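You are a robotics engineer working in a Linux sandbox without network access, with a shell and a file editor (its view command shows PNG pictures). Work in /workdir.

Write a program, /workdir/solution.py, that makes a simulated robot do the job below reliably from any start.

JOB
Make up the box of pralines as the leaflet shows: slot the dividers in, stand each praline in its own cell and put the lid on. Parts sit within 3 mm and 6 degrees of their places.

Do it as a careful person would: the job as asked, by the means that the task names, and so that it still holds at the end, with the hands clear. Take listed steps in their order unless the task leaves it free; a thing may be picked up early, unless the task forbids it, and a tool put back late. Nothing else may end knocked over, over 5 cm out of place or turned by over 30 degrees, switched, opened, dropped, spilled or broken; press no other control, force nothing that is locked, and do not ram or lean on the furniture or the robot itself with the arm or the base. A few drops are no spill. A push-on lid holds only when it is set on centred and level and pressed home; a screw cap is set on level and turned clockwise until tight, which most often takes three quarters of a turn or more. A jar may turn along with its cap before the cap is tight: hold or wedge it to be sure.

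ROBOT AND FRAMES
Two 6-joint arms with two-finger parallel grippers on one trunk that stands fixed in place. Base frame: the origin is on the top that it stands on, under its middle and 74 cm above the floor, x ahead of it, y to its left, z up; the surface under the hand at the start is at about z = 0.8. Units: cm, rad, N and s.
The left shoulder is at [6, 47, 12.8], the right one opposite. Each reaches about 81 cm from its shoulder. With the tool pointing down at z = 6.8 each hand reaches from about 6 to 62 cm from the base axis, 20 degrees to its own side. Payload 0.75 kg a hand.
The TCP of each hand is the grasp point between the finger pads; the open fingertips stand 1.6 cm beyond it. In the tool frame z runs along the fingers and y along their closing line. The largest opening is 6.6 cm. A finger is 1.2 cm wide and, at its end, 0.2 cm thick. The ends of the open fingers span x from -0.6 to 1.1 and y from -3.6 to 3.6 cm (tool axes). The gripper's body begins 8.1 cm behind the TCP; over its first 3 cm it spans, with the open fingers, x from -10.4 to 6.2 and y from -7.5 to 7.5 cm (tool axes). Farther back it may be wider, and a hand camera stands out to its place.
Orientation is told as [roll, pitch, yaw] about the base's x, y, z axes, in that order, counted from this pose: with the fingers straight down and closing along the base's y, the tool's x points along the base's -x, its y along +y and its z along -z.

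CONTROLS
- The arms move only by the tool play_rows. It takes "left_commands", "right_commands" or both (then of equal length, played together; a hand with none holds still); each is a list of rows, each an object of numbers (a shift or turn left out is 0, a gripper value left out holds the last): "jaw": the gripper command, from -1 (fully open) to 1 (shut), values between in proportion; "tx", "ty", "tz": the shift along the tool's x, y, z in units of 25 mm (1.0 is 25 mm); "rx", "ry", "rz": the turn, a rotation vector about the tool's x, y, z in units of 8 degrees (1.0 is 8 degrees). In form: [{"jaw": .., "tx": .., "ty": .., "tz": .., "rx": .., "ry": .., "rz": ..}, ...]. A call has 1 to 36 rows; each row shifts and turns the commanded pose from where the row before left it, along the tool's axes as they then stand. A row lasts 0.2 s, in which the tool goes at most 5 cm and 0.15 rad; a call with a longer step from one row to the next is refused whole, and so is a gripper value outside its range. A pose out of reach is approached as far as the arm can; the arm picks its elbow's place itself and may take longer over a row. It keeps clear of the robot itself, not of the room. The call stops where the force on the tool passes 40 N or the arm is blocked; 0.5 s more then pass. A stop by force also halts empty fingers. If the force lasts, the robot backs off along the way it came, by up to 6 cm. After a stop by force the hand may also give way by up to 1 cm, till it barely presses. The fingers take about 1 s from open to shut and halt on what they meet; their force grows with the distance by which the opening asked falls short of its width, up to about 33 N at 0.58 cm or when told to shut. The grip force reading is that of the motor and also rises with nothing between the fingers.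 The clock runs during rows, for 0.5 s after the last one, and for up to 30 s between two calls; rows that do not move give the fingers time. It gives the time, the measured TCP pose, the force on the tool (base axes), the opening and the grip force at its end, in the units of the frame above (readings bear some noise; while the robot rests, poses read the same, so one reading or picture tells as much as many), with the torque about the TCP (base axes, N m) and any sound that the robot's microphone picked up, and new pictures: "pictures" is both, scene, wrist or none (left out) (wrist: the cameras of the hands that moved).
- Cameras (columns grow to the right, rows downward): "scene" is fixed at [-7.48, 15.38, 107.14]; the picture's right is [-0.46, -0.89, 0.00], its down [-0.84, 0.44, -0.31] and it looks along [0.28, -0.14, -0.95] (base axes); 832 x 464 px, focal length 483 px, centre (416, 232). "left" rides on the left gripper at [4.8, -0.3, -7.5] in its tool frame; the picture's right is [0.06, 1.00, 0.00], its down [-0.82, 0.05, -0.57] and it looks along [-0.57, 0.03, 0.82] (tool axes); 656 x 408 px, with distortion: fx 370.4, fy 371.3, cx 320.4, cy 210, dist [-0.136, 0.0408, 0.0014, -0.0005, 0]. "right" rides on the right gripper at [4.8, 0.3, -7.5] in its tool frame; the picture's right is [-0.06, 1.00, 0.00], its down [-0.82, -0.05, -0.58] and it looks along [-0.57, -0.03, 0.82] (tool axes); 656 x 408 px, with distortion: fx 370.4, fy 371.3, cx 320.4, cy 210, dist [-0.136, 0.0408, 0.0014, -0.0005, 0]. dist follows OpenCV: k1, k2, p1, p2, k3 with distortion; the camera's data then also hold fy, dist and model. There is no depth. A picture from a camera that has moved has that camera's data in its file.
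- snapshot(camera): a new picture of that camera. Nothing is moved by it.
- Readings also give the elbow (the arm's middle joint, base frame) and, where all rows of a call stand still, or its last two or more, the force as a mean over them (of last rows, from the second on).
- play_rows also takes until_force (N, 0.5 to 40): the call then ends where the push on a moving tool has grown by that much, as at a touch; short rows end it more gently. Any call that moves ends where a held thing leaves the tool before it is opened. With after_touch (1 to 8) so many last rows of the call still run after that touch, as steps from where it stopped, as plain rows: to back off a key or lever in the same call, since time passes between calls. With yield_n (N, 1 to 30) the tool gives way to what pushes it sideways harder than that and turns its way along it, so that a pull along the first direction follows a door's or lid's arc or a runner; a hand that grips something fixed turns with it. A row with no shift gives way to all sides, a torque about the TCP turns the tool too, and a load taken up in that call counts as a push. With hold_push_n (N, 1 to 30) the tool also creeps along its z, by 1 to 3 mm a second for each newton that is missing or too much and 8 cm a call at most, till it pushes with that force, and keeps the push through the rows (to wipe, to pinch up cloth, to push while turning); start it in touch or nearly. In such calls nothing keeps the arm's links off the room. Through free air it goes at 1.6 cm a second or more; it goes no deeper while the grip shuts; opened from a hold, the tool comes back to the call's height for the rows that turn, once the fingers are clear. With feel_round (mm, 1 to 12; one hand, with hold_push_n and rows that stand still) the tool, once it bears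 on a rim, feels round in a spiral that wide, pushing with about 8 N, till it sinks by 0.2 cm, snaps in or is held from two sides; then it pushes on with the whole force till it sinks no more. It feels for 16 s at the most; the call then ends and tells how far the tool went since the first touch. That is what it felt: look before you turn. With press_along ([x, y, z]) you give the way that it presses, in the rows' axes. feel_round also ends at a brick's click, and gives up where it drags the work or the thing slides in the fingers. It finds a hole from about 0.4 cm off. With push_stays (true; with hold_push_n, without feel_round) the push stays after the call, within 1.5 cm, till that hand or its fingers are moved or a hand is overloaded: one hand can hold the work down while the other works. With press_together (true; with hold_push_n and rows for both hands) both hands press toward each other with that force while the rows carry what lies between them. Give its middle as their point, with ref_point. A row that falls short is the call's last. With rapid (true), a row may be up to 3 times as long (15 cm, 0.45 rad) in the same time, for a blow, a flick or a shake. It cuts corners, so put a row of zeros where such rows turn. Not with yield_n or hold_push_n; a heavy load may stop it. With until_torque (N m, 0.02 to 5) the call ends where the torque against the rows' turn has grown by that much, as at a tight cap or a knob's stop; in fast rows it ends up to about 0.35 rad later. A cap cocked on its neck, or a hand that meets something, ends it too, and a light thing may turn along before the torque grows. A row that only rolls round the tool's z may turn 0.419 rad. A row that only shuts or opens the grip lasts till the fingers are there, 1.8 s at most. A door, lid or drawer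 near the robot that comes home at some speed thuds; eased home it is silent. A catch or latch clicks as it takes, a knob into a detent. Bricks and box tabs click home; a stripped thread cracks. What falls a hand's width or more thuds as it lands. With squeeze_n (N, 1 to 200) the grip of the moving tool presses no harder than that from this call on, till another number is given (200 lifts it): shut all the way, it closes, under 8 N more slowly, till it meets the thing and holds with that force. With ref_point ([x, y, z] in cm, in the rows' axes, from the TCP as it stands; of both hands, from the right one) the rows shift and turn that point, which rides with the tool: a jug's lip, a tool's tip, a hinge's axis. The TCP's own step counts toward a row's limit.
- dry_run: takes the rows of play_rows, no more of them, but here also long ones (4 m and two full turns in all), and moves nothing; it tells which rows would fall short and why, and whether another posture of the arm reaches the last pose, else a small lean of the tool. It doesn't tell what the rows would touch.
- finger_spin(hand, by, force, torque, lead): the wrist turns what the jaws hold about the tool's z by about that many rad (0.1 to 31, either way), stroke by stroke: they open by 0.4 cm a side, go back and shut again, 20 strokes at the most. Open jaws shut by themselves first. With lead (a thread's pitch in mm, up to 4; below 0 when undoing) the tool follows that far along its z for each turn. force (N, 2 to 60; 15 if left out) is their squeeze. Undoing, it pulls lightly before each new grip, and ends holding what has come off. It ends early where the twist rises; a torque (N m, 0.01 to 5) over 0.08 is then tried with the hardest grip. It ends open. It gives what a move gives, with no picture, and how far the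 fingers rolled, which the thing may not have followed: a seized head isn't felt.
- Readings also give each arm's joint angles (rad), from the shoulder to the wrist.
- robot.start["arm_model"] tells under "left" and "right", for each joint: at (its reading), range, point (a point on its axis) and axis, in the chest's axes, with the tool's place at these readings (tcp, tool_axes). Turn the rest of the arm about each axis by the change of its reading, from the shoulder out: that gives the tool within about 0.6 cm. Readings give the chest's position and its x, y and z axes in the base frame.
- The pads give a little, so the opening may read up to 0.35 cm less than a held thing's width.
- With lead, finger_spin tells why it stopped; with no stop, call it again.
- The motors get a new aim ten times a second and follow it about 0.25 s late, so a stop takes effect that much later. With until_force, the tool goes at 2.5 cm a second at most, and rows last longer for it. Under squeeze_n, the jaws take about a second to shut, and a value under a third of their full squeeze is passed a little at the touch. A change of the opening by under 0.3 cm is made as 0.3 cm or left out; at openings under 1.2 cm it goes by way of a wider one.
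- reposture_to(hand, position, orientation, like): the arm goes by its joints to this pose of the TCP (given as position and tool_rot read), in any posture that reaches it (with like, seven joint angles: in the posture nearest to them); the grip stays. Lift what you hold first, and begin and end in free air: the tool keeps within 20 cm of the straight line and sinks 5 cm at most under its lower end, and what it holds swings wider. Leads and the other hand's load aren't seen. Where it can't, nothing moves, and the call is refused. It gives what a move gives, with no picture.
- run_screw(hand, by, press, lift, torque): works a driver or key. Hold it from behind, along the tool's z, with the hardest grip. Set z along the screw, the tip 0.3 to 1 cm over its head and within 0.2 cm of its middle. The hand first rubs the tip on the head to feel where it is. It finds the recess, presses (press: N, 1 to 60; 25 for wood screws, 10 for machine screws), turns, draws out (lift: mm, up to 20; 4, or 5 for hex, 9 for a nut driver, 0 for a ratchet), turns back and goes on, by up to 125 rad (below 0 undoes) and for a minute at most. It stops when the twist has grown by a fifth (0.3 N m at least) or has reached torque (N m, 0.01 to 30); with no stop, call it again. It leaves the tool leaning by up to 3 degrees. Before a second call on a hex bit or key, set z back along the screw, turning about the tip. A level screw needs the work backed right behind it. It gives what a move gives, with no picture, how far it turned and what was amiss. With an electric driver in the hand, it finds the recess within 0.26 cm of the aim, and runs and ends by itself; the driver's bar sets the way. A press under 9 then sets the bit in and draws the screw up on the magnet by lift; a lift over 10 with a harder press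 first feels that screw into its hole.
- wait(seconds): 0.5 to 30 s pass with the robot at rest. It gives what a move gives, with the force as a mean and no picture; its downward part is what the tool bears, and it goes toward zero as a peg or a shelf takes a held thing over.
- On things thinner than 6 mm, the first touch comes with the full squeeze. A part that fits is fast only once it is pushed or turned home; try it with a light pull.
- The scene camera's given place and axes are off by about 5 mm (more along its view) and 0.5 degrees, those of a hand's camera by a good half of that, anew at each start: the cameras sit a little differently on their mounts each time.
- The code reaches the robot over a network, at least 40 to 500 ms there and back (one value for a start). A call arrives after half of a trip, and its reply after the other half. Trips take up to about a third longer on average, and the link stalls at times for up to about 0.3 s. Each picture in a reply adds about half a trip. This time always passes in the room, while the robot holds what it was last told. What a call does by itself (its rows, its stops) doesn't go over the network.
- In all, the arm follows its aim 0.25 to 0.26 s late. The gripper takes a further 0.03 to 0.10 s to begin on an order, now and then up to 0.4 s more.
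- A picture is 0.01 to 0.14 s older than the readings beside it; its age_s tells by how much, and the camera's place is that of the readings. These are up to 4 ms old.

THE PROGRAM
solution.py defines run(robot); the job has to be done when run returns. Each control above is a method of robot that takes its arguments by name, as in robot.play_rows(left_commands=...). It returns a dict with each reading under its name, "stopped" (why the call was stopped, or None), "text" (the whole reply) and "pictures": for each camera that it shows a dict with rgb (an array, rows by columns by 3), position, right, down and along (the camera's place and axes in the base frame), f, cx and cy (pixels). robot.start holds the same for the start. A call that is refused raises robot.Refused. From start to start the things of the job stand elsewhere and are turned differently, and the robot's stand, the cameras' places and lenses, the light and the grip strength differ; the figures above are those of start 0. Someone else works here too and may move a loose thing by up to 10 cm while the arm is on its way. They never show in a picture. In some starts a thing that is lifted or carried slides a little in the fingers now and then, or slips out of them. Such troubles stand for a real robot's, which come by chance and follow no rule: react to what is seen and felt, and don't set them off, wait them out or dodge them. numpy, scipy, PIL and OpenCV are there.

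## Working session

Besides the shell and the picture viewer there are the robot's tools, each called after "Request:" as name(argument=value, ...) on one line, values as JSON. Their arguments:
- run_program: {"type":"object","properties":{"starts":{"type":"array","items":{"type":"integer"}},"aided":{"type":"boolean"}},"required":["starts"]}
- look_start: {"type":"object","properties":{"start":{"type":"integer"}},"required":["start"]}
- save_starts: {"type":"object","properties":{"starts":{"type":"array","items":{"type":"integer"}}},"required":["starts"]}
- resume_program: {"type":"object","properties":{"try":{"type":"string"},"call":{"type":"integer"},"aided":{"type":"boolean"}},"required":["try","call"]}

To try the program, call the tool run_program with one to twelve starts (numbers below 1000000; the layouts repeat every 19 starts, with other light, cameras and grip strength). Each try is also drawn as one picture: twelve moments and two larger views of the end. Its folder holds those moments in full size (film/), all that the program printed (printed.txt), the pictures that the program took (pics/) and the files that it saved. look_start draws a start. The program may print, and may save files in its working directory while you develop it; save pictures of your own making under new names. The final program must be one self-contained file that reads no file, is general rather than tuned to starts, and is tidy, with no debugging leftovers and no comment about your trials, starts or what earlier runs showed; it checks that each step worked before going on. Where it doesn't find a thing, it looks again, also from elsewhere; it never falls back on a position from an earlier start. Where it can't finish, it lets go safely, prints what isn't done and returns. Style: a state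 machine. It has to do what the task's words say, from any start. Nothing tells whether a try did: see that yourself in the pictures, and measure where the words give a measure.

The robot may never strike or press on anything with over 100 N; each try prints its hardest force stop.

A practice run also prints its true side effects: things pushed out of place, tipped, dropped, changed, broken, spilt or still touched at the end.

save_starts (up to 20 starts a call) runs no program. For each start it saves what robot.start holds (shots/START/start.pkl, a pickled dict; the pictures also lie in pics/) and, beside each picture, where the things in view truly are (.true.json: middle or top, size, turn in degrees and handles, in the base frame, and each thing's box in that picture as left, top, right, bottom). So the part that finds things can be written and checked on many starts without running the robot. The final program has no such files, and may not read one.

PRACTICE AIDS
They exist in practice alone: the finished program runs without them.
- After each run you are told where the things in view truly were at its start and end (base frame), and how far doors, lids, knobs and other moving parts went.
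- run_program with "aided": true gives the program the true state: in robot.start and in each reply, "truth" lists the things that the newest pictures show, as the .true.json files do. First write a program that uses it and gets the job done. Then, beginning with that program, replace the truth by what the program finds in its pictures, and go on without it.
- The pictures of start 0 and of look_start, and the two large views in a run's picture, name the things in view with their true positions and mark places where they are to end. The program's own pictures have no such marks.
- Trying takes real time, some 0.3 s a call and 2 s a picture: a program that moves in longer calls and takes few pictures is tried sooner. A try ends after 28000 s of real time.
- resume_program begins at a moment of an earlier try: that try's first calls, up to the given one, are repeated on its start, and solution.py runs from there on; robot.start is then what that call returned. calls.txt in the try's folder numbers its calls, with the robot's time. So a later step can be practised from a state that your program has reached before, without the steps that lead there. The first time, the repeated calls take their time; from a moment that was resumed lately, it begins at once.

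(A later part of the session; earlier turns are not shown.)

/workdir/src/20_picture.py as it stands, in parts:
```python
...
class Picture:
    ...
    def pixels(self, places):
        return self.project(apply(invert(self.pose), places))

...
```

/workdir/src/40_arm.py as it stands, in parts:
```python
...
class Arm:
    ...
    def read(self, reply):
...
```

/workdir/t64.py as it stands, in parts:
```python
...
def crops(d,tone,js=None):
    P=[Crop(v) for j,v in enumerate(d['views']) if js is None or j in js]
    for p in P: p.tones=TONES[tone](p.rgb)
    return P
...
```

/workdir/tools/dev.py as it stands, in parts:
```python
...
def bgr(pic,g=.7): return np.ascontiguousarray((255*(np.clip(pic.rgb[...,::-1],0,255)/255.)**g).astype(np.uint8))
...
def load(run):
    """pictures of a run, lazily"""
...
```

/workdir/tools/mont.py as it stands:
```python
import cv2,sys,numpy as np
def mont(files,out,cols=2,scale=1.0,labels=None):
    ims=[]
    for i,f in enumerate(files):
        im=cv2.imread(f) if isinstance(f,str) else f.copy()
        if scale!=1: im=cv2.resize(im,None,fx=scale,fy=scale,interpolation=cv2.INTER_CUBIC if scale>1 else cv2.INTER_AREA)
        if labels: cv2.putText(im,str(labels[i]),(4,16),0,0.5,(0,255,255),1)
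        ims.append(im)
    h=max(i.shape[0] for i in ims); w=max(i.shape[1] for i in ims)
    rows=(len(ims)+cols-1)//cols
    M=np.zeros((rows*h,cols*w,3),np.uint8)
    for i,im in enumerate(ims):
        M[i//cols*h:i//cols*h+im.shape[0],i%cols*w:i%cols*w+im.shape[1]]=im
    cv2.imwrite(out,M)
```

Request:
run_program(starts=[163,170,158,159], aided=true)

```text
start 163: the program ran to its end; ended at 3575 s after 1167 calls; force stops 0; side effects: none; picture: runs/023_start163/film.png
truly, at the start (base frame, cm): long divider middle [20.9, 36.0, 1.7], turned -90.0 degrees; long divider middle [23.7, 36.0, 1.7], turned -90.0 degrees; short divider middle [26.5, 36.0, 1.7], turned -90.0 degrees; short divider middle [29.3, 36.0, 1.7], turned -90.0 degrees; short divider middle [32.1, 36.0, 1.7], turned -90.0 degrees; dark praline middle [43.1, 6.2, 1.2], turned -36.0 degrees; dark praline middle [29.1, -10.0, 2.6], turned -3.0 degrees; dark praline middle [13.9, -23.1, 1.2], turned -167.0 degrees; dark praline middle [30.2, -23.2, 2.6], turned 36.0 degrees; cherry praline middle [49.7, 3.9, 1.3], turned 18.0 degrees; cherry praline middle [31.5, -36.2, 1.3], turned -45.0 degrees; cherry praline middle [47.0, -21.4, 1.4], turned -18.0 degrees; cherry praline middle [45.9, -32.3, 1.3], turned -178.0 degrees; pistachio praline middle [42.1, 21.9, 1.2], turned -12.0 degrees; pistachio praline middle [37.9, -2.4, 1.2], turned 14.0 degrees; layered praline middle [47.1, -11.3, 1.2], turned -17.0 degrees
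truly, at the end (base frame, cm): long divider middle [32.9, 10.0, 2.1], turned -90.0 degrees; long divider middle [29.0, 10.0, 2.1], turned -90.0 degrees; short divider middle [31.0, 6.0, 2.1], turned 0.0 degrees; short divider middle [30.9, 9.9, 2.1], turned 0.0 degrees; short divider middle [30.9, 14.0, 2.1], turned 0.0 degrees; dark praline middle [27.0, 15.8, 2.4], turned 21.0 degrees; dark praline middle [30.5, 4.7, 2.6], turned 12.0 degrees; dark praline middle [31.0, 8.0, 2.4], turned 164.0 degrees; dark praline middle [34.9, 4.0, 2.4], turned 37.0 degrees; cherry praline middle [49.7, 3.9, 1.3], turned 18.0 degrees; cherry praline middle [31.5, -36.2, 1.3], turned -45.0 degrees; cherry praline middle [47.0, -21.4, 1.4], turned -18.0 degrees; cherry praline middle [45.9, -32.3, 1.3], turned -178.0 degrees; pistachio praline middle [42.1, 21.9, 1.2], turned -12.0 degrees; pistachio praline middle [37.9, -2.4, 1.2], turned 14.0 degrees; layered praline middle [47.1, -11.3, 1.2], turned -17.0 degrees

start 170: the program ran to its end; ended at 2629 s after 1016 calls; force stops 0; side effects: none; picture: runs/023_start170/film.png
truly, at the start (base frame, cm): long divider middle [20.9, 36.0, 1.7], turned -90.0 degrees; long divider middle [23.7, 36.0, 1.7], turned -90.0 degrees; short divider middle [26.5, 36.0, 1.7], turned -90.0 degrees; short divider middle [29.3, 36.0, 1.7], turned -90.0 degrees; short divider middle [32.1, 36.0, 1.7], turned -90.0 degrees; dark praline middle [44.5, -15.1, 1.2], turned 1.0 degrees; dark praline middle [19.3, -22.3, 1.2], turned 80.0 degrees; dark praline middle [47.5, -15.6, 1.2], turned -23.0 degrees; dark praline middle [42.8, -0.9, 1.2], turned 5.0 degrees; cherry praline middle [47.2, -25.0, 1.3], turned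 -51.0 degrees; cherry praline middle [44.3, -34.7, 1.3], turned 86.0 degrees; cherry praline middle [17.0, -4.4, 1.3], turned 168.0 degrees; cherry praline middle [19.7, 4.5, 1.3], turned -172.0 degrees; pistachio praline middle [17.5, 18.2, 1.2], turned 170.0 degrees; pistachio praline middle [15.1, -31.2, 1.2], turned 154.0 degrees; layered praline middle [29.9, -24.7, 2.6], turned 162.0 degrees
truly, at the end (base frame, cm): long divider middle [33.0, 10.1, 2.1], turned -90.0 degrees; long divider middle [29.0, 10.1, 2.1], turned -90.0 degrees; short divider middle [30.9, 6.0, 2.1], turned 0.0 degrees; short divider middle [30.9, 10.0, 2.1], turned 0.0 degrees; short divider middle [30.9, 14.1, 2.1], turned 0.0 degrees; dark praline middle [31.0, 11.9, 2.4], turned -150.0 degrees; dark praline middle [31.0, 7.9, 2.4], turned 119.0 degrees; dark praline middle [35.1, 4.2, 2.4], turned 10.0 degrees; dark praline middle [27.0, 16.2, 2.4], turned 106.0 degrees; cherry praline middle [26.9, 4.0, 2.5], turned -84.0 degrees; cherry praline middle [31.0, 4.0, 2.5], turned 120.0 degrees; cherry praline middle [30.9, 16.1, 2.5], turned 43.0 degrees; cherry praline middle [34.9, 16.0, 2.5], turned 173.0 degrees; pistachio praline middle [27.0, 12.1, 2.4], turned -169.0 degrees; pistachio praline middle [35.0, 8.2, 2.4], turned 77.0 degrees; layered praline middle [34.9, 12.0, 2.4], turned 180.0 degrees

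start 158: the program ran to its end; ended at 1974 s after 845 calls; force stops 0; side effects: none; picture: runs/023_start158/film.png
truly, at the start (base frame, cm): long divider middle [10.9, 26.0, 1.7], turned -90.0 degrees; long divider middle [13.7, 26.0, 1.7], turned -90.0 degrees; short divider middle [16.5, 26.0, 1.7], turned -90.0 degrees; short divider middle [19.3, 26.0, 1.7], turned -90.0 degrees; short divider middle [22.1, 26.0, 1.7], turned -90.0 degrees; dark praline middle [35.9, 2.3, 1.2], turned -173.0 degrees; dark praline middle [2.4, -22.4, 1.2], turned 40.0 degrees; dark praline middle [17.4, -15.1, 1.4], turned 0.0 degrees; cherry praline middle [24.3, -47.8, 1.3], turned 55.0 degrees; cherry praline middle [32.4, -40.7, 1.3], turned -16.0 degrees; cherry praline middle [39.3, -21.3, 1.3], turned 105.0 degrees; cherry praline middle [25.4, -28.9, 2.7], turned 44.0 degrees; pistachio praline middle [30.3, -13.8, 1.2], turned 119.0 degrees; pistachio praline middle [33.3, -25.8, 1.4], turned 90.0 degrees; layered praline middle [17.9, -31.1, 2.6], turned 165.0 degrees; layered praline middle [20.8, -21.3, 2.6], turned 154.0 degrees
truly, at the end (base frame, cm): long divider middle [23.1, 0.0, 2.1], turned -90.0 degrees; long divider middle [19.1, 0.0, 2.1], turned -90.0 degrees; short divider middle [21.1, -4.0, 2.1], turned 0.0 degrees; short divider middle [21.1, 0.0, 2.1], turned 0.0 degrees; short divider middle [21.1, 4.0, 2.1], turned 0.0 degrees; dark praline middle [17.1, 6.0, 2.4], turned -159.0 degrees; dark praline middle [21.2, -1.9, 2.4], turned -20.0 degrees; dark praline middle [25.2, -6.0, 2.4], turned -161.0 degrees; dark praline middle [21.1, 2.0, 2.4], turned 37.0 degrees; cherry praline middle [21.1, 5.9, 2.5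], turned 98.0 degrees; cherry praline middle [25.2, 6.0, 2.5], turned -60.0 degrees; cherry praline middle [17.1, -6.0, 2.5], turned 150.0 degrees; cherry praline middle [21.2, -6.0, 2.5], turned 44.0 degrees; pistachio praline middle [25.2, -2.0, 2.4], turned 103.0 degrees; pistachio praline middle [17.2, 2.0, 2.4], turned 109.0 degrees; layered praline middle [17.1, -2.0, 2.4], turned 180.0 degrees

start 159: the program ran to its end; ended at 2972 s after 1148 calls; force stops 0; side effects: none; picture: runs/023_start159/film.png
truly, at the start (base frame, cm): long divider middle [20.9, 36.0, 1.7], turned -90.0 degrees; long divider middle [23.7, 36.0, 1.7], turned -90.0 degrees; short divider middle [26.5, 36.0, 1.7], turned -90.0 degrees; short divider middle [29.3, 36.0, 1.7], turned -90.0 degrees; short divider middle [32.1, 36.0, 1.7], turned -90.0 degrees; dark praline middle [42.6, -7.5, 1.7], turned 79.0 degrees; dark praline middle [28.8, -15.9, 2.6], turned 122.0 degrees; dark praline middle [18.7, -15.2, 1.2], turned 120.0 degrees; dark praline middle [48.1, -9.1, 1.2], turned 143.0 degrees; cherry praline middle [49.4, -17.0, 1.3], turned 123.0 degrees; cherry praline middle [44.6, -27.0, 1.3], turned -25.0 degrees; cherry praline middle [21.6, -9.6, 2.7], turned -12.0 degrees; cherry praline middle [36.9, -23.0, 2.7], turned 177.0 degrees; pistachio praline middle [43.3, -1.9, 1.2], turned 38.0 degrees; pistachio praline middle [36.9, -15.4, 2.6], turned -105.0 degrees; layered praline middle [42.3, 8.5, 1.2], turned -166.0 degrees
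truly, at the end (base frame, cm): long divider middle [33.0, 9.9, 2.1], turned -90.0 degrees; long divider middle [29.0, 9.9, 2.1], turned -90.0 degrees; short divider middle [30.9, 6.0, 2.1], turned 0.0 degrees; short divider middle [30.9, 10.0, 2.1], turned 0.0 degrees; short divider middle [30.9, 14.0, 2.1], turned 0.0 degrees; dark praline middle [27.0, 15.9, 2.4], turned 70.0 degrees; dark praline middle [35.0, 3.9, 2.4], turned 120.0 degrees; dark praline middle [31.1, 12.0, 2.4], turned 35.0 degrees; dark praline middle [30.9, 8.0, 2.4], turned 121.0 degrees; cherry praline middle [34.8, 16.0, 2.5], turned 156.0 degrees; cherry praline middle [30.9, 16.0, 2.5], turned 64.0 degrees; cherry praline middle [26.9, 4.0, 2.5], turned -34.0 degrees; cherry praline middle [30.9, 3.8, 2.5], turned -179.0 degrees; pistachio praline middle [27.0, 11.9, 2.4], turned 46.0 degrees; pistachio praline middle [35.0, 8.0, 2.4], turned -108.0 degrees; layered praline middle [26.8, 8.0, 2.4], turned 90.0 degrees
```

```bash
cd /workdir; for r in 163 170 158 159; do echo == $r; grep -E "TEST DROP|Setback|Not done|made up" runs/023_start$r/printed.txt | cut -c1-150 | uniq -c; done
```

```text
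== 163
      1 Setback: the divider did not go into its slots
      1 Setback: the left arm was stopped: stopped in row 4 (left hand): the held thing left the tool; the commanded pose is now the measured one
      1   TEST DROP dark praline 0.57 [34.17 12.47  8.17]
      5 Setback: the dark praline slipped out of the fingers
      2 Setback: the left arm was stopped: stopped in row 4 (left hand): the held thing left the tool; the commanded pose is now the measured one
      1 Setback: the dark praline has moved
      1   TEST DROP dark praline 1.0 [25.44 16.7   8.  ]
      1 Setback: the dark praline slipped out of the fingers
      3 Setback: the left arm was stopped: stopped in row 4 (left hand): the held thing left the tool; the commanded pose is now the measured one
      1 Setback: the dark praline has moved
      1 Setback: no dark praline is in sight
      1   TEST DROP dark praline 0.54 [31.35  3.16  8.1 ]
      1 Setback: the dark praline slipped out of the fingers
      1 Setback: the dark praline is not where it was
      1 Setback: no dark praline is in sight
      1 Setback: the dark praline is not where it was
      1 Setback: no dark praline is in sight
      1 Setback: the dark praline is not where it was
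      1 Setback: no dark praline is in sight
      1 Setback: the dark praline is not where it was
      1 Setback: no dark praline is in sight
      1 Setback: the dark praline is not where it was
      1 Setback: no dark praline is in sight
      1 Setback: the dark praline is not where it was
      1 Setback: no dark praline is in sight
      1 Setback: the dark praline is not where it was
      1 Setback: no dark praline is in sight
      1 Setback: the dark praline is not where it was
      1 Setback: no dark praline is in sight
      1 Setback: the dark praline is not where it was
      1 Setback: no dark praline is in sight
      1 Setback: the dark praline is not where it was
      1 Setback: no dark praline is in sight
      1 Setback: the dark praline is not where it was
      1 Setback: no dark praline is in sight
      1 Not done: pralines not in their cells: 9; lid not on: 1
== 170
      1 Setback: the divider did not go into its slots
      1   TEST DROP dark praline 1.0 [34.62  4.87  8.21]
      1 Setback: the dark praline slipped out of the fingers
      1   TEST DROP dark praline 1.0 [27.23 16.28  8.11]
      1 Setback: the dark praline slipped out of the fingers
      2 Setback: the dark praline is not where it was
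      1   TEST DROP layered praline 1.0 [26.42  8.19  8.17]
      1 Setback: the layered praline slipped out of the fingers
      1 The box is made up.
== 158
      8 Setback: the divider did not go into its slots
      1   TEST DROP cherry praline 1.0 [20.71 -5.72  7.96]
      1 Setback: the cherry praline slipped out of the fingers
      1   TEST DROP layered praline 0.31 [ 23.02 -15.45   7.89]
      1 Setback: the layered praline slipped out of the fingers
      1 The box is made up.
== 159
      1 Setback: the divider did not go into its slots
      1   TEST DROP dark praline 0.99 [30.42  7.1   8.05]
      1 Setback: the dark praline slipped out of the fingers
      1 Setback: the left arm was stopped: stopped in row 4 (left hand): the held thing left the tool; the commanded pose is now the measured one
      1 Setback: the fingers missed the dark praline
      1 Setback: the dark praline is not where it was
      1 Setback: a dark praline does not stand in its cell
      3 Setback: the dark praline is not where it was
      1 Setback: no dark praline is in sight
      1 Setback: the left arm was stopped: stopped in row 4 (left hand): the held thing left the tool; the commanded pose is now the measured one
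      1 Setback: the dark praline has moved
      4 Setback: the left arm was stopped: stopped in row 4 (left hand): the held thing left the tool; the commanded pose is now the measured one
      1 Setback: the dark praline has moved
      1   TEST DROP cherry praline 1.0 [27.13  4.17  8.15]
      1 Setback: the cherry praline slipped out of the fingers
      1   TEST DROP lid 1.0 [31.46 10.01 10.88]
      1 Setback: the lid slipped out of the fingers
      1 The box is made up.
```

```bash
cd /workdir && grep -n -E "TEST DROP" runs/023_start163/printed.txt; awk '/TEST DROP/{c++} c>=1' runs/023_start163/printed.txt | grep -v -E "locate|approach|^things|STATE (choose|survey)" | cut -c1-210 | head -75
```

```text
140:  TEST DROP dark praline 0.57 [34.17 12.47  8.17]
325:  TEST DROP dark praline 1.0 [25.44 16.7   8.  ]
455:  TEST DROP dark praline 0.54 [31.35  3.16  8.1 ]
  TEST DROP dark praline 0.57 [34.17 12.47  8.17]
Setback: the dark praline slipped out of the fingers
STATE check_box 236 553.4
  confirm 78 [('la', 1.8, array([28.4 , 18.32,  4.95]), 0), ('la', 3.6, array([26.08,  5.12,  2.1 ]), 0)]
  AUDIT dark praline (4.0, -6.0) 78 3.28 [0.06 1.1  1.51 0.   0.   0.  ] [3.28 4.2  4.93]
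STATE inspect 243 574.1
  confirm 81 [('da', 3.4, array([35.53, 12.35,  2.79]), 103)]
  expected [34.78 12.48  2.34]
  plan left 67.44 None [14.   15.    1.68] open 4.78 [30.6] [array([-24.06,  17.92,  53.32]), array([ 31.14, -28.19,  47.85])]
STATE take 250 610.1
  before 84 4.53 [ 0.7  -0.69 -0.14  0.    0.01  0.  ]
  grip 2.75 4.8
STATE put 257 649.4
Setback: the dark praline slipped out of the fingers
STATE check_box 282 710.0
  confirm 96 [('la', 3.4, array([28.92, 18.33,  5.06]), 10), ('da', 3.7, array([35.06, 12.07,  2.68]), 89), ('la', 4.1, array([26.08,  5.13,  2.06]), 0), ('la', 0.5, array([22.27,  9.41,  1.02]), 0)]
  AUDIT dark praline (4.0, -6.0) 96 3.45 [0.62 0.68 1.06 0.   0.   0.  ] [3.45 4.18 4.58]
STATE inspect 289 731.8
  confirm 99 [('da', 4.3, array([35.06, 12.06,  2.73]), 90)]
  expected [35.06 12.07  2.68]
  plan left 63.44 None [ 8.  10.5  1.4] open 4.78 [11.94] [array([-27.81,  22.86,  50.57]), array([ 35.97, -21.68,  58.93])]
STATE take 296 778.0
  before 102 3.33 [ 0.78 -0.09  0.13 -0.    0.    0.01]
  grip 2.75 3.6
STATE put 303 811.1
Setback: the dark praline slipped out of the fingers
STATE check_box 328 870.5
  confirm 114 [('la', 1.6, array([29.01, 18.31,  4.99]), 0), ('da', 3.5, array([34.91, 12.12,  2.68]), 90), ('la', 1.5, array([23.22, 10.87,  2.14]), 0), ('la', 1.9, array([25.16, 15.08,  4.87]), 92), ('la', 1.
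  AUDIT dark praline (4.0, -6.0) 114 3.76 [-0.67  0.94 -0.94  0.    0.    0.  ] [3.19 3.76 7.17]
STATE check_cell 335 895.5
  CELL dark praline (4.0, -6.0) 119 5.83 [0.15 0.68 2.23 0.   0.   0.  ] [5.83 6.34 2.19]
STATE inspect 342 934.7
  confirm 120 [('da', 4.1, array([34.91, 12.04,  2.71]), 90)]
  expected [34.91 12.12  2.68]
  plan left 66.02 None [38.  64.5  1.4] open 4.78 [12.07] [array([-28.  ,  22.62,  51.07]), array([-36.68, -20.46, -60.85])]
STATE take 349 959.9
  before 123 3.02 [ 0.8  -0.37  0.19  0.   -0.    0.  ]
  grip 2.62 3.9
STATE put 356 990.0
Setback: the dark praline slipped out of the fingers
STATE check_box 381 1048.2
  confirm 135 [('da', 3.5, array([34.69, 12.05,  2.63]), 89), ('la', 2.4, array([26.08,  5.14,  2.11]), 0), ('la', 0.2, array([22.34,  9.43,  1.01]), 0), ('da', 3.4, array([34.94,  4.61,  2.51]), 0)]
  AUDIT dark praline (4.0, -6.0) 135 3.27 [0.08 1.13 1.57 0.   0.   0.  ] [3.27 4.12 4.59]
STATE inspect 388 1073.8
  confirm 138 [('da', 3.9, array([34.65, 12.02,  2.7 ]), 90)]
  expected [34.69 12.05  2.63]
  plan left 65.18 None [ 6.5 15.   1.4] open 4.78 [12.01] [array([-28.26,  22.31,  51.71]), array([ 36.95, -19.98,  61.6 ])]
STATE take 395 1119.2
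  before 141 2.87 [ 0.75 -0.33  0.12 -0.    0.    0.  ]
  grip 2.91 2.5
STATE put 403 1160.2
Setback: the dark praline slipped out of the fingers
STATE check_box 428 1220.6
  confirm 153 [('la', 2.6, array([29.1 , 18.31,  4.12]), 10), ('da', 2.7, array([34.5 , 12.25,  2.64]), 59), ('la', 1.9, array([25.2 , 15.39,  4.72]), 90), ('la', 0.5, array([22.33,  9.95,  1.06]), 0)]
  AUDIT dark praline (4.0, -6.0) 153 3.33 [-0.13  1.11  1.65  0.    0.    0.  ] [3.33 4.02 5.06]
STATE inspect 435 1242.5
  confirm 156 [('da', 2.6, array([34.31, 12.08,  2.1 ]), 166)]
  expected [34.5  12.25  2.64]
  plan left 142.05 None [ 8.   10.5   1.39] open 4.79 [94.] [array([ 25.03,  16.54, -56.54]), array([ 36.25, -21.2 ,  59.68])]
STATE take 442 1282.7
  before 159 1.97 [-1.1  -1.19 -0.17  0.   -0.   -0.  ]
  grip 1.82 1.7
Setback: the left arm was stopped: stopped in row 4 (left hand): the held thing left the tool; the commanded pose is now the measured one
STATE take 449 1311.8
  before 160 1.76 [-0.64 -1.63  0.33  0.01 -0.   -0.  ]
  grip 1.76 1.4
Setback: the left arm was stopped: stopped in row 4 (left hand): the held thing left the tool; the commanded pose is now the measured one
STATE take 456 1327.3
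  before 161 -0.66 [-1.    1.47  0.05  0.    0.   -0.  ]
Setback: the dark praline has moved
STATE inspect 459 1330.9
  confirm 162 [('da', 3.3, array([34.59, 12.77,  2.63]), 113)]
  expected [34.31 12.08  2.1 ]
  plan right 126.69 None [ 44.   -42.     1.35] open 3.71 [113.18] [array([-14.3 , -26.37, -28.46]), array([ 11.59, -27.67,  22.73])]
STATE take 467 1362.7
```

```bash
cd /workdir && cat tools/divlog.py; python tools/divlog.py '023_start158' all | cut -c1-220
```

```text
exec(open('/workdir/tools/logs.py').read().split("if __name__")[0])
for d in sorted(glob.glob('/workdir/runs/'+sys.argv[1])):
    k=-1;n=0;tot=[]
    for blk in open(d+'/printed.txt').read().split('STATE '):
        if blk.startswith('take_divider'): k+=1;n=0;tot.append(0)
        if blk.startswith('slot_divider'):
            L=blk.split('\n');g=lambda s:[l for l in L if l.startswith('  '+s)];bad='Setback' in blk;tot[-1]+=1
            if len(sys.argv)>2 and (bad or sys.argv[2]=='all' or n):
                w=g('watch');print(d[-3:],k,n,'BAD' if bad else 'ok ','as',round(10*min(.08+.015*n,.18)*np.sin(2.4*n),1),'slip',arrs(w[0])[0],'app',*[(l.split()[1],arrs(l)[0][[0,1,2,5]].round(1).tolist()) for l in g('approach')],*[f"{s}{arrs(l)[0]}{arrs(l)[1][2]:.0f}" for s in('P2','P3','P4') for l in g(s)],*[f"W{l.split()[1]}{arrs(l)[1][[1,2,3]]}" for l in w[1:]])
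            n+=1
    print(d[-3:],tot)
158 0 0 ok  as 0.0 slip [0.  0.4 0.1] app ('3', [-0.5, 0.4, 1.6, 0.0]) P2[ 0.2  0.6 -0.3]2 P3[-0.  -0.6 -1.7]-2 P4[ 0.4 -1.6 -0.5 -1.3 -0.4  0. ]7 W0.99[-1.   0.2 -0.2]
158 1 0 BAD as 0.0 slip [0.5 0.7 0.1] app ('2', [0.5, -0.4, -0.6, -0.2]) P2[2.3 1.2 4. ]5 P3[ 1.9 -0.7  9.4]8 P4[ 2.2 -1.2 13.8 -0.5 -0.6 -0.5]8
158 1 1 BAD as 0.6 slip [1.  1.  2.6] app ('1', [0.2, -0.4, -0.8, 0.2]) P2[0.5 0.7 2.8]5 P3[ 0.1 -0.7 -1.2]-1 P4[ 0.7 -1.1  0.8 -1.1 -0.2 -0. ]9 W0.96[-0.9  1.4 -0.9]
158 1 2 BAD as -1.1 slip [0.7 0.3 0.3] app ('4', [-0.1, -0.2, 0.4, -0.1]) P2[ 1.7 -0.   4. ]8 P3[-0.8 -0.6 -1.4]-3 P4[-0.1 -1.1  1.6 -1.2 -0.3 -0. ]11 W0.97[-0.3  1.2 -1.4]
158 1 3 BAD as 1.0 slip [ 0.5 -0.  -0.1] app ('3', [-0.2, -0.6, 0.8, 0.2]) P2[0.2 0.6 1.9]4 P3[ 1.1 -0.1 -0.7]-1 P4[ 1.5 -0.5  3.3 -1.  -0.3  0. ]13
158 1 4 BAD as -0.2 slip [ 0.1 -0.5 -1.4] app ('1', [0.2, -0.3, 1.1, -0.1]) P2[0.6 1.3 1.8]4 P3[ 0.2  0.4 -1.5]-2 P4[ 0.5 -0.   1.9 -0.7 -0.1  0.1]10 W0.95[-0.9  1.6 -1.6]
158 1 5 BAD as -0.8 slip [ 0.  -0.6 -0.6] app ('5', [0.5, 0.7, 1.3, 0.2]) P2[1.2 1.6 1.6]5 P3[ 0.4  0.1 -2.7]-3 P4[ 0.7 -0.5  1.3 -1.1 -0.3  0.1]11 W0.94[-0.7  1.1 -1.3]
158 1 6 BAD as 1.6 slip [ 0.1 -0.2 -0. ] app ('5', [-0.1, -0.2, -0.1, 0.1]) P2[-0.1  0.7  1.6]9 P3[1.6 0.  0.6]2 P4[ 2.1 -0.4  4.4 -0.9 -0.2  0.2]14
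158 1 7 ok  as -1.6 slip [-0.3 -0.7 -1.6] app ('2', [-0.5, 0.2, 1.5, 0.4]) P2[0.8 0.3 1.1]5 P3[-0.5  0.3 -0.3]-2 P4[-0.5 -0.3 -0.4 -0.3 -0.1 -0.1]11 W0.85[-0.5 -0.3  0.2]
158 2 0 ok  as 0.0 slip [1.1 0.9 0.1] app ('4', [0.1, -0.1, 1.0, 0.0]) P2[-0.2  0.7 -0.2]4 P3[ 0.5 -0.8 -1.7]-2 P4[-0.5 -0.8 -0.3 -0.2  0.6  0.2]8 W0.97[ 0.  -0.2 -0.1]
158 3 0 ok  as 0.0 slip [ 1.  -0.2 -0. ] app ('3', [0.9, 0.3, -0.6, 0.1]) P2[ 0.1  1.  -1.1]4 P3[ 0.4 -0.4 -2.6]-3 P4[-0.2 -1.2 -0.8 -0.3  0.8  0.1]9 W0.95[-0.2 -0.1 -0.1]
158 4 0 BAD as 0.0 slip [ 0.3 -0.3 -0. ] app ('1', [0.2, 0.5, -1.7, 0.1]) P2[-1.9  2.3  4.8]10 P3[-1.8 -1.5 11.1]10 P4[-2.4 -1.8 15.6  0.   1.3  0.2]10
158 4 1 ok  as 0.6 slip [0.3 0.3 0.1] app ('2', [-0.0, 0.0, -0.2, 0.1]) P2[ 0.5  1.  -0.3]4 P3[ 0.7 -0.4 -1.6]-3 P4[ 0.3 -0.8 -2.2 -0.2  0.1 -0.1]15 W0.94[-0.1  0.1  0.3]
158 [1, 8, 1, 1, 2]
```

```bash
cd /workdir && for d in runs/01[89]* runs/02*; do echo "$d: $(grep -E "TEST DROP|Setback" $d/printed.txt | grep -v 'divider did not' | sed -E 's/Setback: //; s/.*left the tool.*/LEFT/; s/ +TEST DROP.*/TD/; s/.*slipped.*/slip/; s/.*not where it was/nw/; s/.*has moved/mv/; s/no .* in sight/ns/' | cut -c1-30| uniq -c | awk '{printf "%s×%s ", $1, $2}' | cut -c1-170)"; done; grep -n -E "^(RIM|FLOOR|PITCH|DIVIDER)" src/30_shapes.py
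```

```text
runs/018_start38: 
runs/018_start39: 
runs/018_start41: 
runs/018_start75: 
runs/019_start23: 
runs/019_start40: 
runs/019_start43: 
runs/019_start44: 
runs/019_start45: 
runs/019_start49: 
runs/019_start60: 
runs/019_start94: 
runs/020_start100: 1×nw 1×a 
runs/020_start101: 1×mv 2×nw 1×a 2×the 2×the 1×a 3×the 6×the 3×the 1×a 4×LEFT 1×slip 
runs/020_start105: 1×the 
runs/020_start106: 1×a 10×the 1×a 4×the 1×a 2×the 1×a 1×the 
runs/020_start109: 1×mv 1×nw 
runs/020_start113: 2×a 
runs/020_start96: 1×LEFT 1×mv 1×nw 1×ns 
runs/020_start97: 
runs/020_start98: 
runs/020_start99: 
runs/021_start117: 
runs/021_start120: 
runs/021_start125: 1×the 1×mv 1×nw 
runs/021_start132: 
runs/022_start134: 1×nw 1×TD 1×slip 
runs/022_start136: 
runs/022_start139: 1×TD 1×slip 1×nw 1×ns 1×nw 3×ns 1×nw 15×ns 
runs/022_start140: 1×the 1×TD 1×slip 1×TD 1×slip 1×nw 3×ns 2×nw 2×ns 2×nw 2×ns 1×nw 1×ns 2×nw 1×ns 1×nw 1×ns 1×nw 2×ns 1×nw 2×ns 1×nw 2×ns 
runs/022_start144: 1×TD 1×slip 1×nw 1×TD 1×slip 23×ns 
runs/022_start151: 1×TD 1×slip 1×nw 1×ns 1×nw 2×ns 1×nw 2×ns 1×nw 6×ns 1×nw 4×ns 1×nw 2×ns 
runs/023_start158: 1×TD 1×slip 1×TD 1×slip 
runs/023_start159: 1×TD 1×slip 1×LEFT 1×the 1×nw 1×a 3×nw 1×ns 1×LEFT 1×mv 4×LEFT 1×mv 1×TD 1×slip 1×TD 1×slip 
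runs/023_start163: 1×LEFT 1×TD 5×slip 2×LEFT 1×mv 1×TD 1×slip 3×LEFT 1×mv 1×ns 1×TD 1×slip 1×nw 1×ns 1×nw 1×ns 1×nw 1×ns 1×nw 1×ns 1×nw 1×ns 1×nw 1×ns 1×nw 1×ns 1×nw 1×ns 1×nw 1×ns 1×nw 1×n
runs/023_start170: 1×TD 1×slip 1×TD 1×slip 2×nw 1×TD 1×slip 
3:PITCH = 4.0
4:FLOOR, RIM = 1.2, 2.98
5:DIVIDER_HEIGHT = 1.8
26:DIVIDERS = [Divider(True, shift(-5.6, 0, RACK_FLOOR), shift(2, 0, FLOOR)),
28:DIVIDERS += [Divider(False, shift(2.8 * k, 0, RACK_FLOOR), shift(0, PITCH * (k - 1), FLOOR) @ turn(z=np.pi / 2))
```

```bash
cd /workdir && cat tools/dev.py; sed -n 1,110p src/30_shapes.py
```

```text
import sys,glob,pickle,time,os
sys.path.insert(0,'/workdir/tools')
for _p in sorted(glob.glob('/workdir/src/[0-9]*.py')):
    exec(compile(open(_p).read(),_p,'exec'))
from mont import mont
np.set_printoptions(suppress=True,linewidth=220,precision=2)
class FakeRobot:
    def __init__(s,st): s.start=st
def survey(n):
    st,rk,log=pickle.load(open(f'/workdir/runs/005_start{n}/log.pkl','rb'));rb=FakeRobot(st)
    arms={c:Arm(rb,c) for c in('left','right')};pics=[]
    for l in log:
        a=arms.get(l['cam'])
        if a:a.read(l['read'])
        p=Picture(l['pic'],a);p.tag=l['tag'];p.truth=l['truth'];pics.append(p)
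    return st,rk,arms,pics
def bgr(pic,g=.7): return np.ascontiguousarray((255*(np.clip(pic.rgb[...,::-1],0,255)/255.)**g).astype(np.uint8))
def dots(im,uv,col=(0,255,0),s=1,r=1):
    for u in uv: cv2.circle(im,tuple(np.round(((u+.5)*s-.5)*8).astype(int)),int(r*8),col,-1,cv2.LINE_AA,3)
    return im
def overlay(pic,shape,pose,s=1):
    im=cv2.resize(bgr(pic),None,fx=s,fy=s,interpolation=cv2.INTER_CUBIC)
    P,D=shape.visible_edges(pic,pose,.2)
    return dots(im,pic.project(apply(pose,P)),s=s,r=.8)[::-1,::-1].copy()
def load(run):
    """pictures of a run, lazily"""
    d=glob.glob(f'/workdir/runs/{run}')[0];st,log=pickle.load(open(d+'/log.pkl','rb'));rb=FakeRobot(st)
    files=sorted(glob.glob(d+'/pics/*.png'),key=lambda f:int(os.path.basename(f).split('_')[0]));files=[f for f in files if not os.path.basename(f).startswith('000')]
    import copy
    arms={c:Arm(rb,c) for c in('left','right')}
    def get(i,final=False):
        l=log[i];rgb=cv2.imread(files[i])[...,::-1].copy();assert int(rgb.sum())==l['sum'],(files[i],len(files),len(log))
        a=None
        if l['cam']!='scene':
            a=copy.copy(arms[l['cam']]);m=[x for x in log if x['cam']==l['cam']][-1] if final else l
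            a.joints=l['joints'];a.opening=l['opening'];a.joint_errors=m['errors'];a.mount=m['mount']
        p=Picture(dict(l['data'],rgb=rgb),a);p.tag=l['tag'];p.truth=l['truth'];p.extra=l['extra'];p.index=i
        if 'anchor' in l: p.box,p.correction=l['anchor']
        return p
    return st,log,get
def show(run,idx,cols=3,scale=.8,out='/workdir/v/a.png',box=None,g=.8):
    st,log,get=load(run);ims=[]
    for i in idx:
        p=get(i);im=bgr(p,g);im=im[::-1,::-1] if p.arm else im
        if box: im=im[box[1]:box[3],box[0]:box[2]]
        ims.append(np.ascontiguousarray(im))
    mont(ims,out,cols=cols,scale=scale,labels=[f"{i} {log[i]['tag']}" for i in idx])
# ---------------------------------------------------------------- box, rack and dividers

PITCH = 4.0
FLOOR, RIM = 1.2, 2.98
DIVIDER_HEIGHT = 1.8
RACK_FLOOR = 0.8


@dataclass(eq=False)
class Divider:
    """A divider: the pose of the middle of its lower edge in the rack and in the box, y along it."""
    long: bool
    in_rack: np.ndarray
    in_box: np.ndarray

    @property
    def half_length(self):
        return 8.2 if self.long else 6.2

    @property
    def show_height(self):
        """How high over the floor of the box its ends show best to the watching hand."""
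        return 3.3 if self.long else 9.0


DIVIDERS = [Divider(True, shift(-5.6, 0, RACK_FLOOR), shift(2, 0, FLOOR)),
            Divider(True, shift(-2.8, 0, RACK_FLOOR), shift(-2, 0, FLOOR))]
DIVIDERS += [Divider(False, shift(2.8 * k, 0, RACK_FLOOR), shift(0, PITCH * (k - 1), FLOOR) @ turn(z=np.pi / 2))
             for k in range(3)]


class Shape:
    """A thing built of convex prisms, each with a tone from 0 (dark) to 1 (bright); nan is unknown."""
    backdrop = np.nan
    mix = (1.0, 0.0, -0.9)  # the blend of red, green and blue in which the tones show

    def __init__(self):
        self.planes, self.tones, self.edges = [], [], []

    def plate(self, pose, outline, thickness, tone, top=None, tracked=True):
        """Add a plate with an outline in the y and z of a pose, between two values of its x."""
        near, far = (apply(pose, [(x, y, z) for y, z in outline]) for x in thickness)
        following = np.roll(near, -1, 0)
        faces = np.array([near[:3], far[:3], *zip(near, following, far)])
        normals = unit(np.cross(faces[:, 1] - faces[:, 0], faces[:, 2] - faces[:, 0]))
        normals *= np.sign((normals * (faces[:, 0] - (near + far).mean(0) / 2)).sum(1))[:, None]
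        planes, tones = np.tile([0, 0, 1, 1e6], (8, 1)), np.full(8, float(tone))
        planes[:len(faces)] = np.c_[normals, (normals * faces[:, 0]).sum(1)]
        if top is not None:
            tones[planes[:, 2] > 0.9] = top
        self.planes.append(planes)
        self.tones.append(tones)
        if tracked:
            self.edges += [*zip(near, following), *zip(far, np.roll(far, -1, 0)), *zip(near, far)]

    def block(self, pose, xs, ys, zs, tone, **options):
        self.plate(pose, [(ys[0], zs[0]), (ys[1], zs[0]), (ys[1], zs[1]), (ys[0], zs[1])], xs, tone, **options)

    def comb(self, pose, teeth, half_length, height, thickness, tone, **options):
        """Add a row of plates parted by slots with flared mouths."""
        slot = np.array([(0.157, 0), (0.157, height - 0.41), (0.27, height)])
        end = np.array([(half_length, 0), (half_length, height)])
        for k in range(teeth):
            left = slot + [(k - teeth / 2) * PITCH, 0] if k else end * [-1, 1]
            right = slot * [-1, 1] + [(k + 1 - teeth / 2) * PITCH, 0] if k < teeth - 1 else end
            self.plate(pose, np.r_[left[::-1], right], thickness, tone, **options)

    def divider(self, divider, pose, tone):
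        faces, length = (-0.105, 0.105), divider.half_length
        if divider.long:
            self.comb(pose, 4, length, DIVIDER_HEIGHT, faces, tone, top=1.0)
            self.block(pose, faces, (-5, 5), (0, DIVIDER_HEIGHT / 2), tone, tracked=False)
        else:
            self.comb(pose @ shift(z=DIVIDER_HEIGHT) @ turn(y=np.pi), 3, length, DIVIDER_HEIGHT, faces, tone, top=1.0)
            self.block(pose, faces, (-3, 3), (DIVIDER_HEIGHT / 2, DIVIDER_HEIGHT), tone, top=1.0, tracked=False)

    def hand(self, tool):
        """Add a shut hand, which only hides things."""
        self.plate(tool, [(-3.4, -5), (3.4, -5), (0.4, 1.7), (-0.4, 1.7)], (-0.9, 1.2), np.nan, tracked=False)

    def trace(self, origin, rays):
        """The depth and the tone of what each ray meets first."""
        planes = np.array(self.planes, np.float32)
        rates = (rays.astype(np.float32) @ planes[..., :3].reshape(-1, 3).T).reshape(len(rays), len(planes), 8)
        rates[np.abs(rates) < 1e-9] = 1e-9
        depths = (planes[..., 3] - planes[..., :3] @ origin.astype(np.float32)) / rates
        entries = np.where(rates < 0, depths, -1e9)
        entry = entries.max(2)
        entry[(entry > np.where(rates > 0, depths, 1e9).min(2)) | (entry < 0)] = np.inf
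        rows, first = np.arange(len(rays)), entry.argmin(1)
        tones = np.array(self.tones)[first, entries[rows, first].argmax(1)]
        return entry[rows, first], np.where(np.isfinite(entry[rows, first]), tones, self.backdrop)

    def visible_edges(self, picture, pose, spacing=0.35):
        """Points on the edges that show with a clear step in tone, the brighter side on their right."""
        points, directions = [], []
        for a, b in self.edges:
            count = max(1, int(np.linalg.norm(b - a) / spacing))
            points.append(a + (b - a) * (np.arange(count)[:, None] + 0.5) / count)
            directions.append(np.tile(b - a, (count, 1)))
        points, directions = np.concatenate(points), unit(np.concatenate(directions))
        seen, camera = apply(pose, points), invert(pose)
        pixels, normals = picture.edge_normals(seen, directions @ pose[:3, :3].T)
        keep = np.flatnonzero((seen[:, 2] > 1) & (sample(picture.clear, pixels) > 0.5))

        def beside(offset):
            return self.trace(camera[:3, 3], picture.rays(pixels[keep] + offset * normals[keep]) @ camera[:3, :3].T)

        (left_depth, left), (right_depth, right) = beside(-0.15), beside(0.15)
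        shows = (np.abs(np.minimum(left_depth, right_depth) - seen[keep, 2]) < 0.12) & (np.abs(right - left) > 0.27)
```

```bash
cd /workdir && sed -n '455,520p' runs/023_start163/printed.txt | grep -v -E "locate|approach|^things|STATE (choose|survey)" | cut -c1-260 | head -24; python - <<'E'
exec(open('tools/dev.py').read())
st,log,get=load('023_start163')
ims=[]
def crop(i,place,r=55):
    p=get(i);u=p.pixels(np.array([place]))[0].astype(int);im=cv2.copyMakeBorder(bgr(p,.6),r,r,r,r,0)[u[1]:u[1]+2*r,u[0]:u[0]+2*r][::-1,::-1]
    return cv2.resize(im,None,fx=2,fy=2,interpolation=cv2.INTER_CUBIC)
n=len(log);idx=[i for i in range(n) if log[i]['tag'].startswith('inspect')][-4:-1]
print(idx)
for i in (99,100,101,156,157,158): ims.append(crop(i,(34.6,12.1,2.6)))
for i in idx: ims.append(crop(i,(30.7,4.4,2.6)))
for i in (99,156,162): print([ (t['middle']) for t in log[i]['truth'] if 'dark' in t['name']])
mont(ims,'v/a.png',cols=3,scale=1)
E
```

```text
  TEST DROP dark praline 0.54 [31.35  3.16  8.1 ]
Setback: the dark praline slipped out of the fingers
STATE check_box 749 2246.6
  confirm 253 [('la', 1.8, array([31.81, 18.39,  4.98]), 0), ('la', 2.1, array([26.05,  5.2 ,  2.19]), 0), ('la', 0.4, array([22.31,  9.46,  1.07]), 0), ('da', 3.4, array([34.84,  4.63,  2.53]), 0)]
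  AUDIT dark praline (4.0, -6.0) 253 3.41 [-0.96  1.55  1.87  0.    0.    0.  ] [3.41 3.82 4.27]
  AUDIT dark praline (-4.0, 6.0) 253 5.73 [ 0.65 -0.89 -0.58  0.    0.    0.  ] [5.73 6.07 3.35]
  AUDIT dark praline (0.0, -2.0) 253 3.43 [0.53 1.68 1.14 0.   0.   0.  ] [3.43 4.48 5.41]
STATE inspect 756 2268.3
  confirm 256 [('da', 1.4, array([30.34,  4.75,  3.13]), 123)]
  expected [30.95  4.39  2.45]
Setback: the dark praline is not where it was
Setback: no dark praline is in sight
STATE check_box 789 2374.2
  confirm 271 [('la', 0.5, array([22.31,  9.46,  1.04]), 0), ('da', 3.5, array([34.84,  4.63,  2.53]), 0), ('la', 1.8, array([31.75, 18.41,  4.87]), 0)]
  AUDIT dark praline (4.0, -6.0) 271 3.44 [-1.13  1.53  1.98  0.    0.    0.  ] [3.44 3.96 4.61]
  AUDIT dark praline (-4.0, 6.0) 271 5.71 [ 0.6  -0.91 -0.47  0.    0.    0.  ] [5.71 6.2  2.8 ]
  AUDIT dark praline (0.0, -2.0) 271 3.62 [0.52 1.76 1.36 0.   0.   0.  ] [3.62 4.37 4.31]
STATE inspect 796 2400.3
  confirm 274 [('da', 1.3, array([30.71,  5.07,  3.33]), 87)]
  expected [30.95  4.39  2.45]
Setback: the dark praline is not where it was
Setback: no dark praline is in sight
STATE check_box 829 2500.9
  confirm 289 [('la', 0.3, array([22.31,  9.95,  1.08]), 0), ('la', 1.6, array([26.16,  5.26,  2.39]), 0), ('la', 1.9, array([23.16, 12.16,  2.21]), 0)]
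[436, 437, 438]Traceback (most recent call last):
  File "<stdin>", line 11, in <module>
KeyError: 'middle'
```

View /workdir/v/a.png

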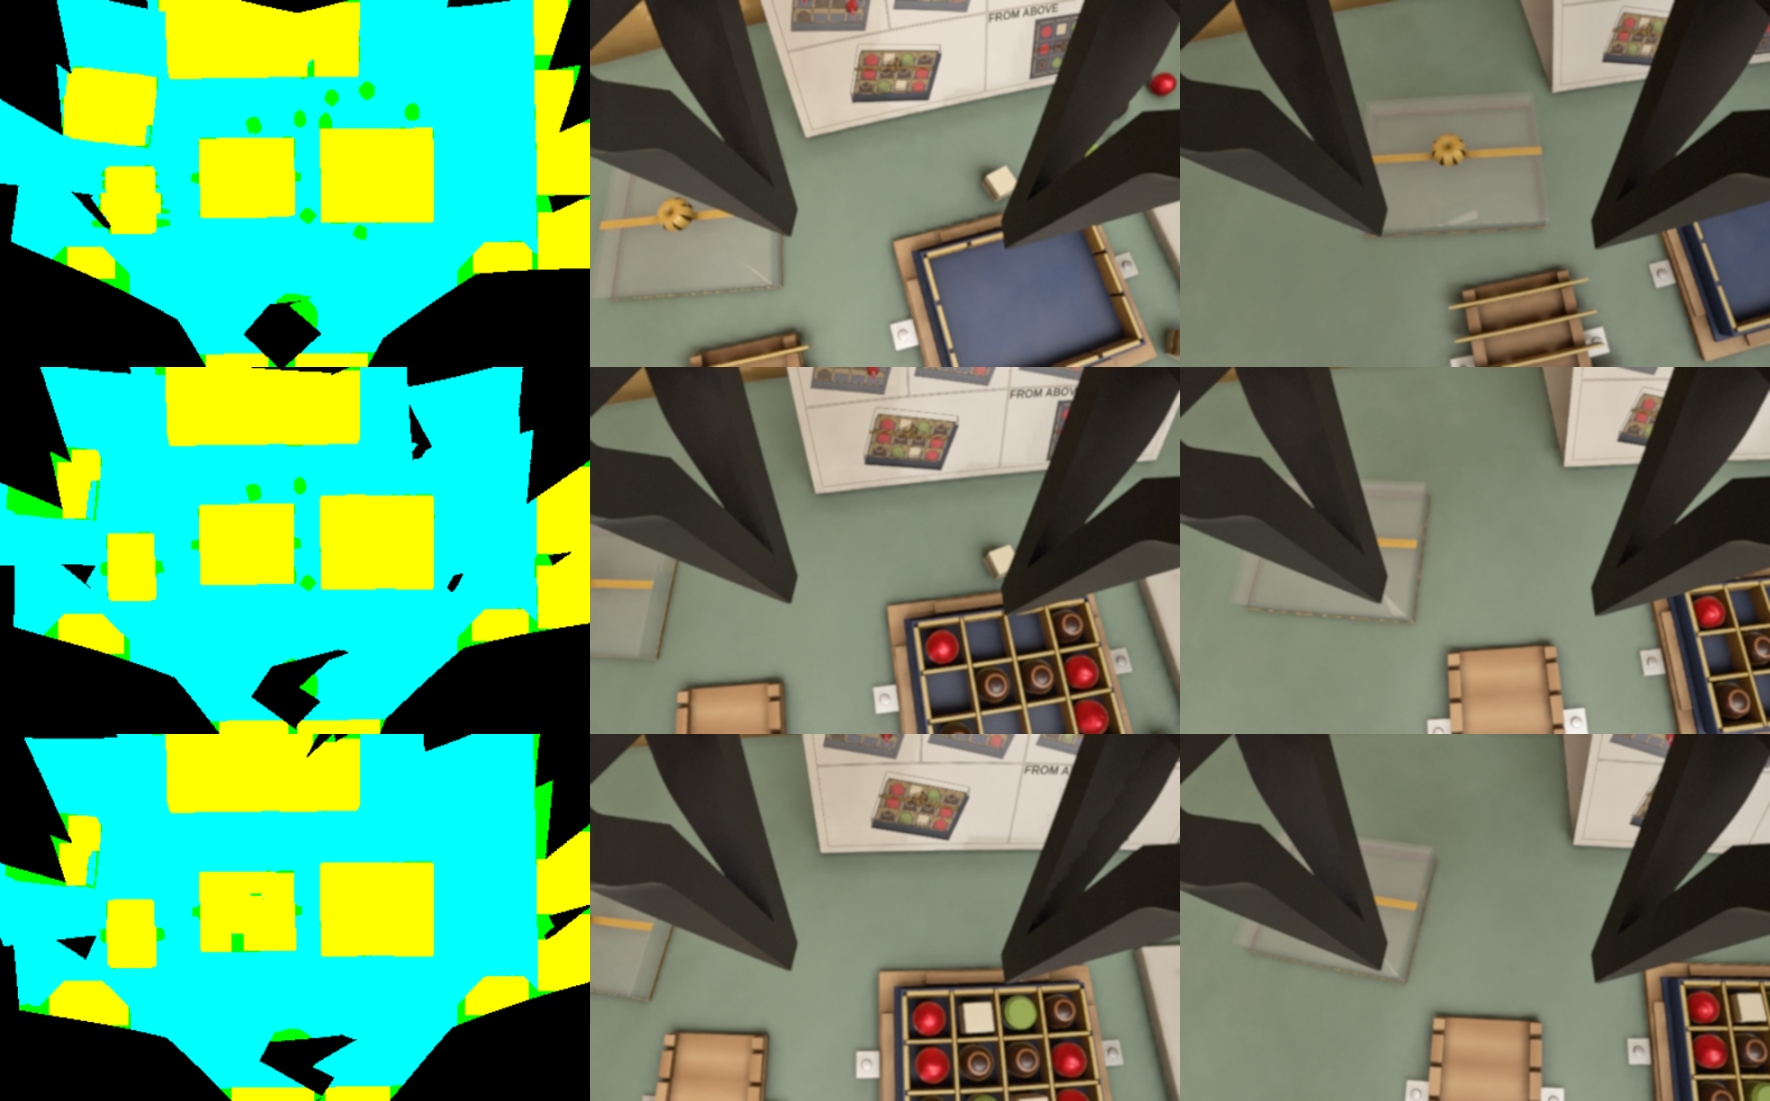

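```bash
cd /workdir && cat > tools/crops.py <<'E'
exec(open('/workdir/tools/dev.py').read())
def crop(p,place,r=55,s=2,g=.6):
    u=p.pixels(np.array([place],float))[0].astype(int);im=cv2.copyMakeBorder(bgr(p,g),r,r,r,r,0)[u[1]:u[1]+2*r,u[0]:u[0]+2*r][::-1,::-1]
    return cv2.resize(im,None,fx=s,fy=s,interpolation=cv2.INTER_CUBIC)
E
python - <<'E'
exec(open('tools/crops.py').read())
st,log,get=load('023_start163')
ims=[]
for i in (99,100,101,156,157,158): ims.append(crop(get(i),(34.6,12.1,2.6)))
for i in (256,257,258): ims.append(crop(get(i),(30.7,4.4,2.6)))
print(log[99]['truth'][0])
mont(ims,'v/a.png',cols=3,scale=1)
E
```

```text
{'name': 'long divider', 'centre': [33.0, 10.1, 2.1], 'size': [16.4, 0.2, 1.8], 'yaw': -90.0, 'tilt': 0, 'foot_top_z': [1.2, 3.0]}
```

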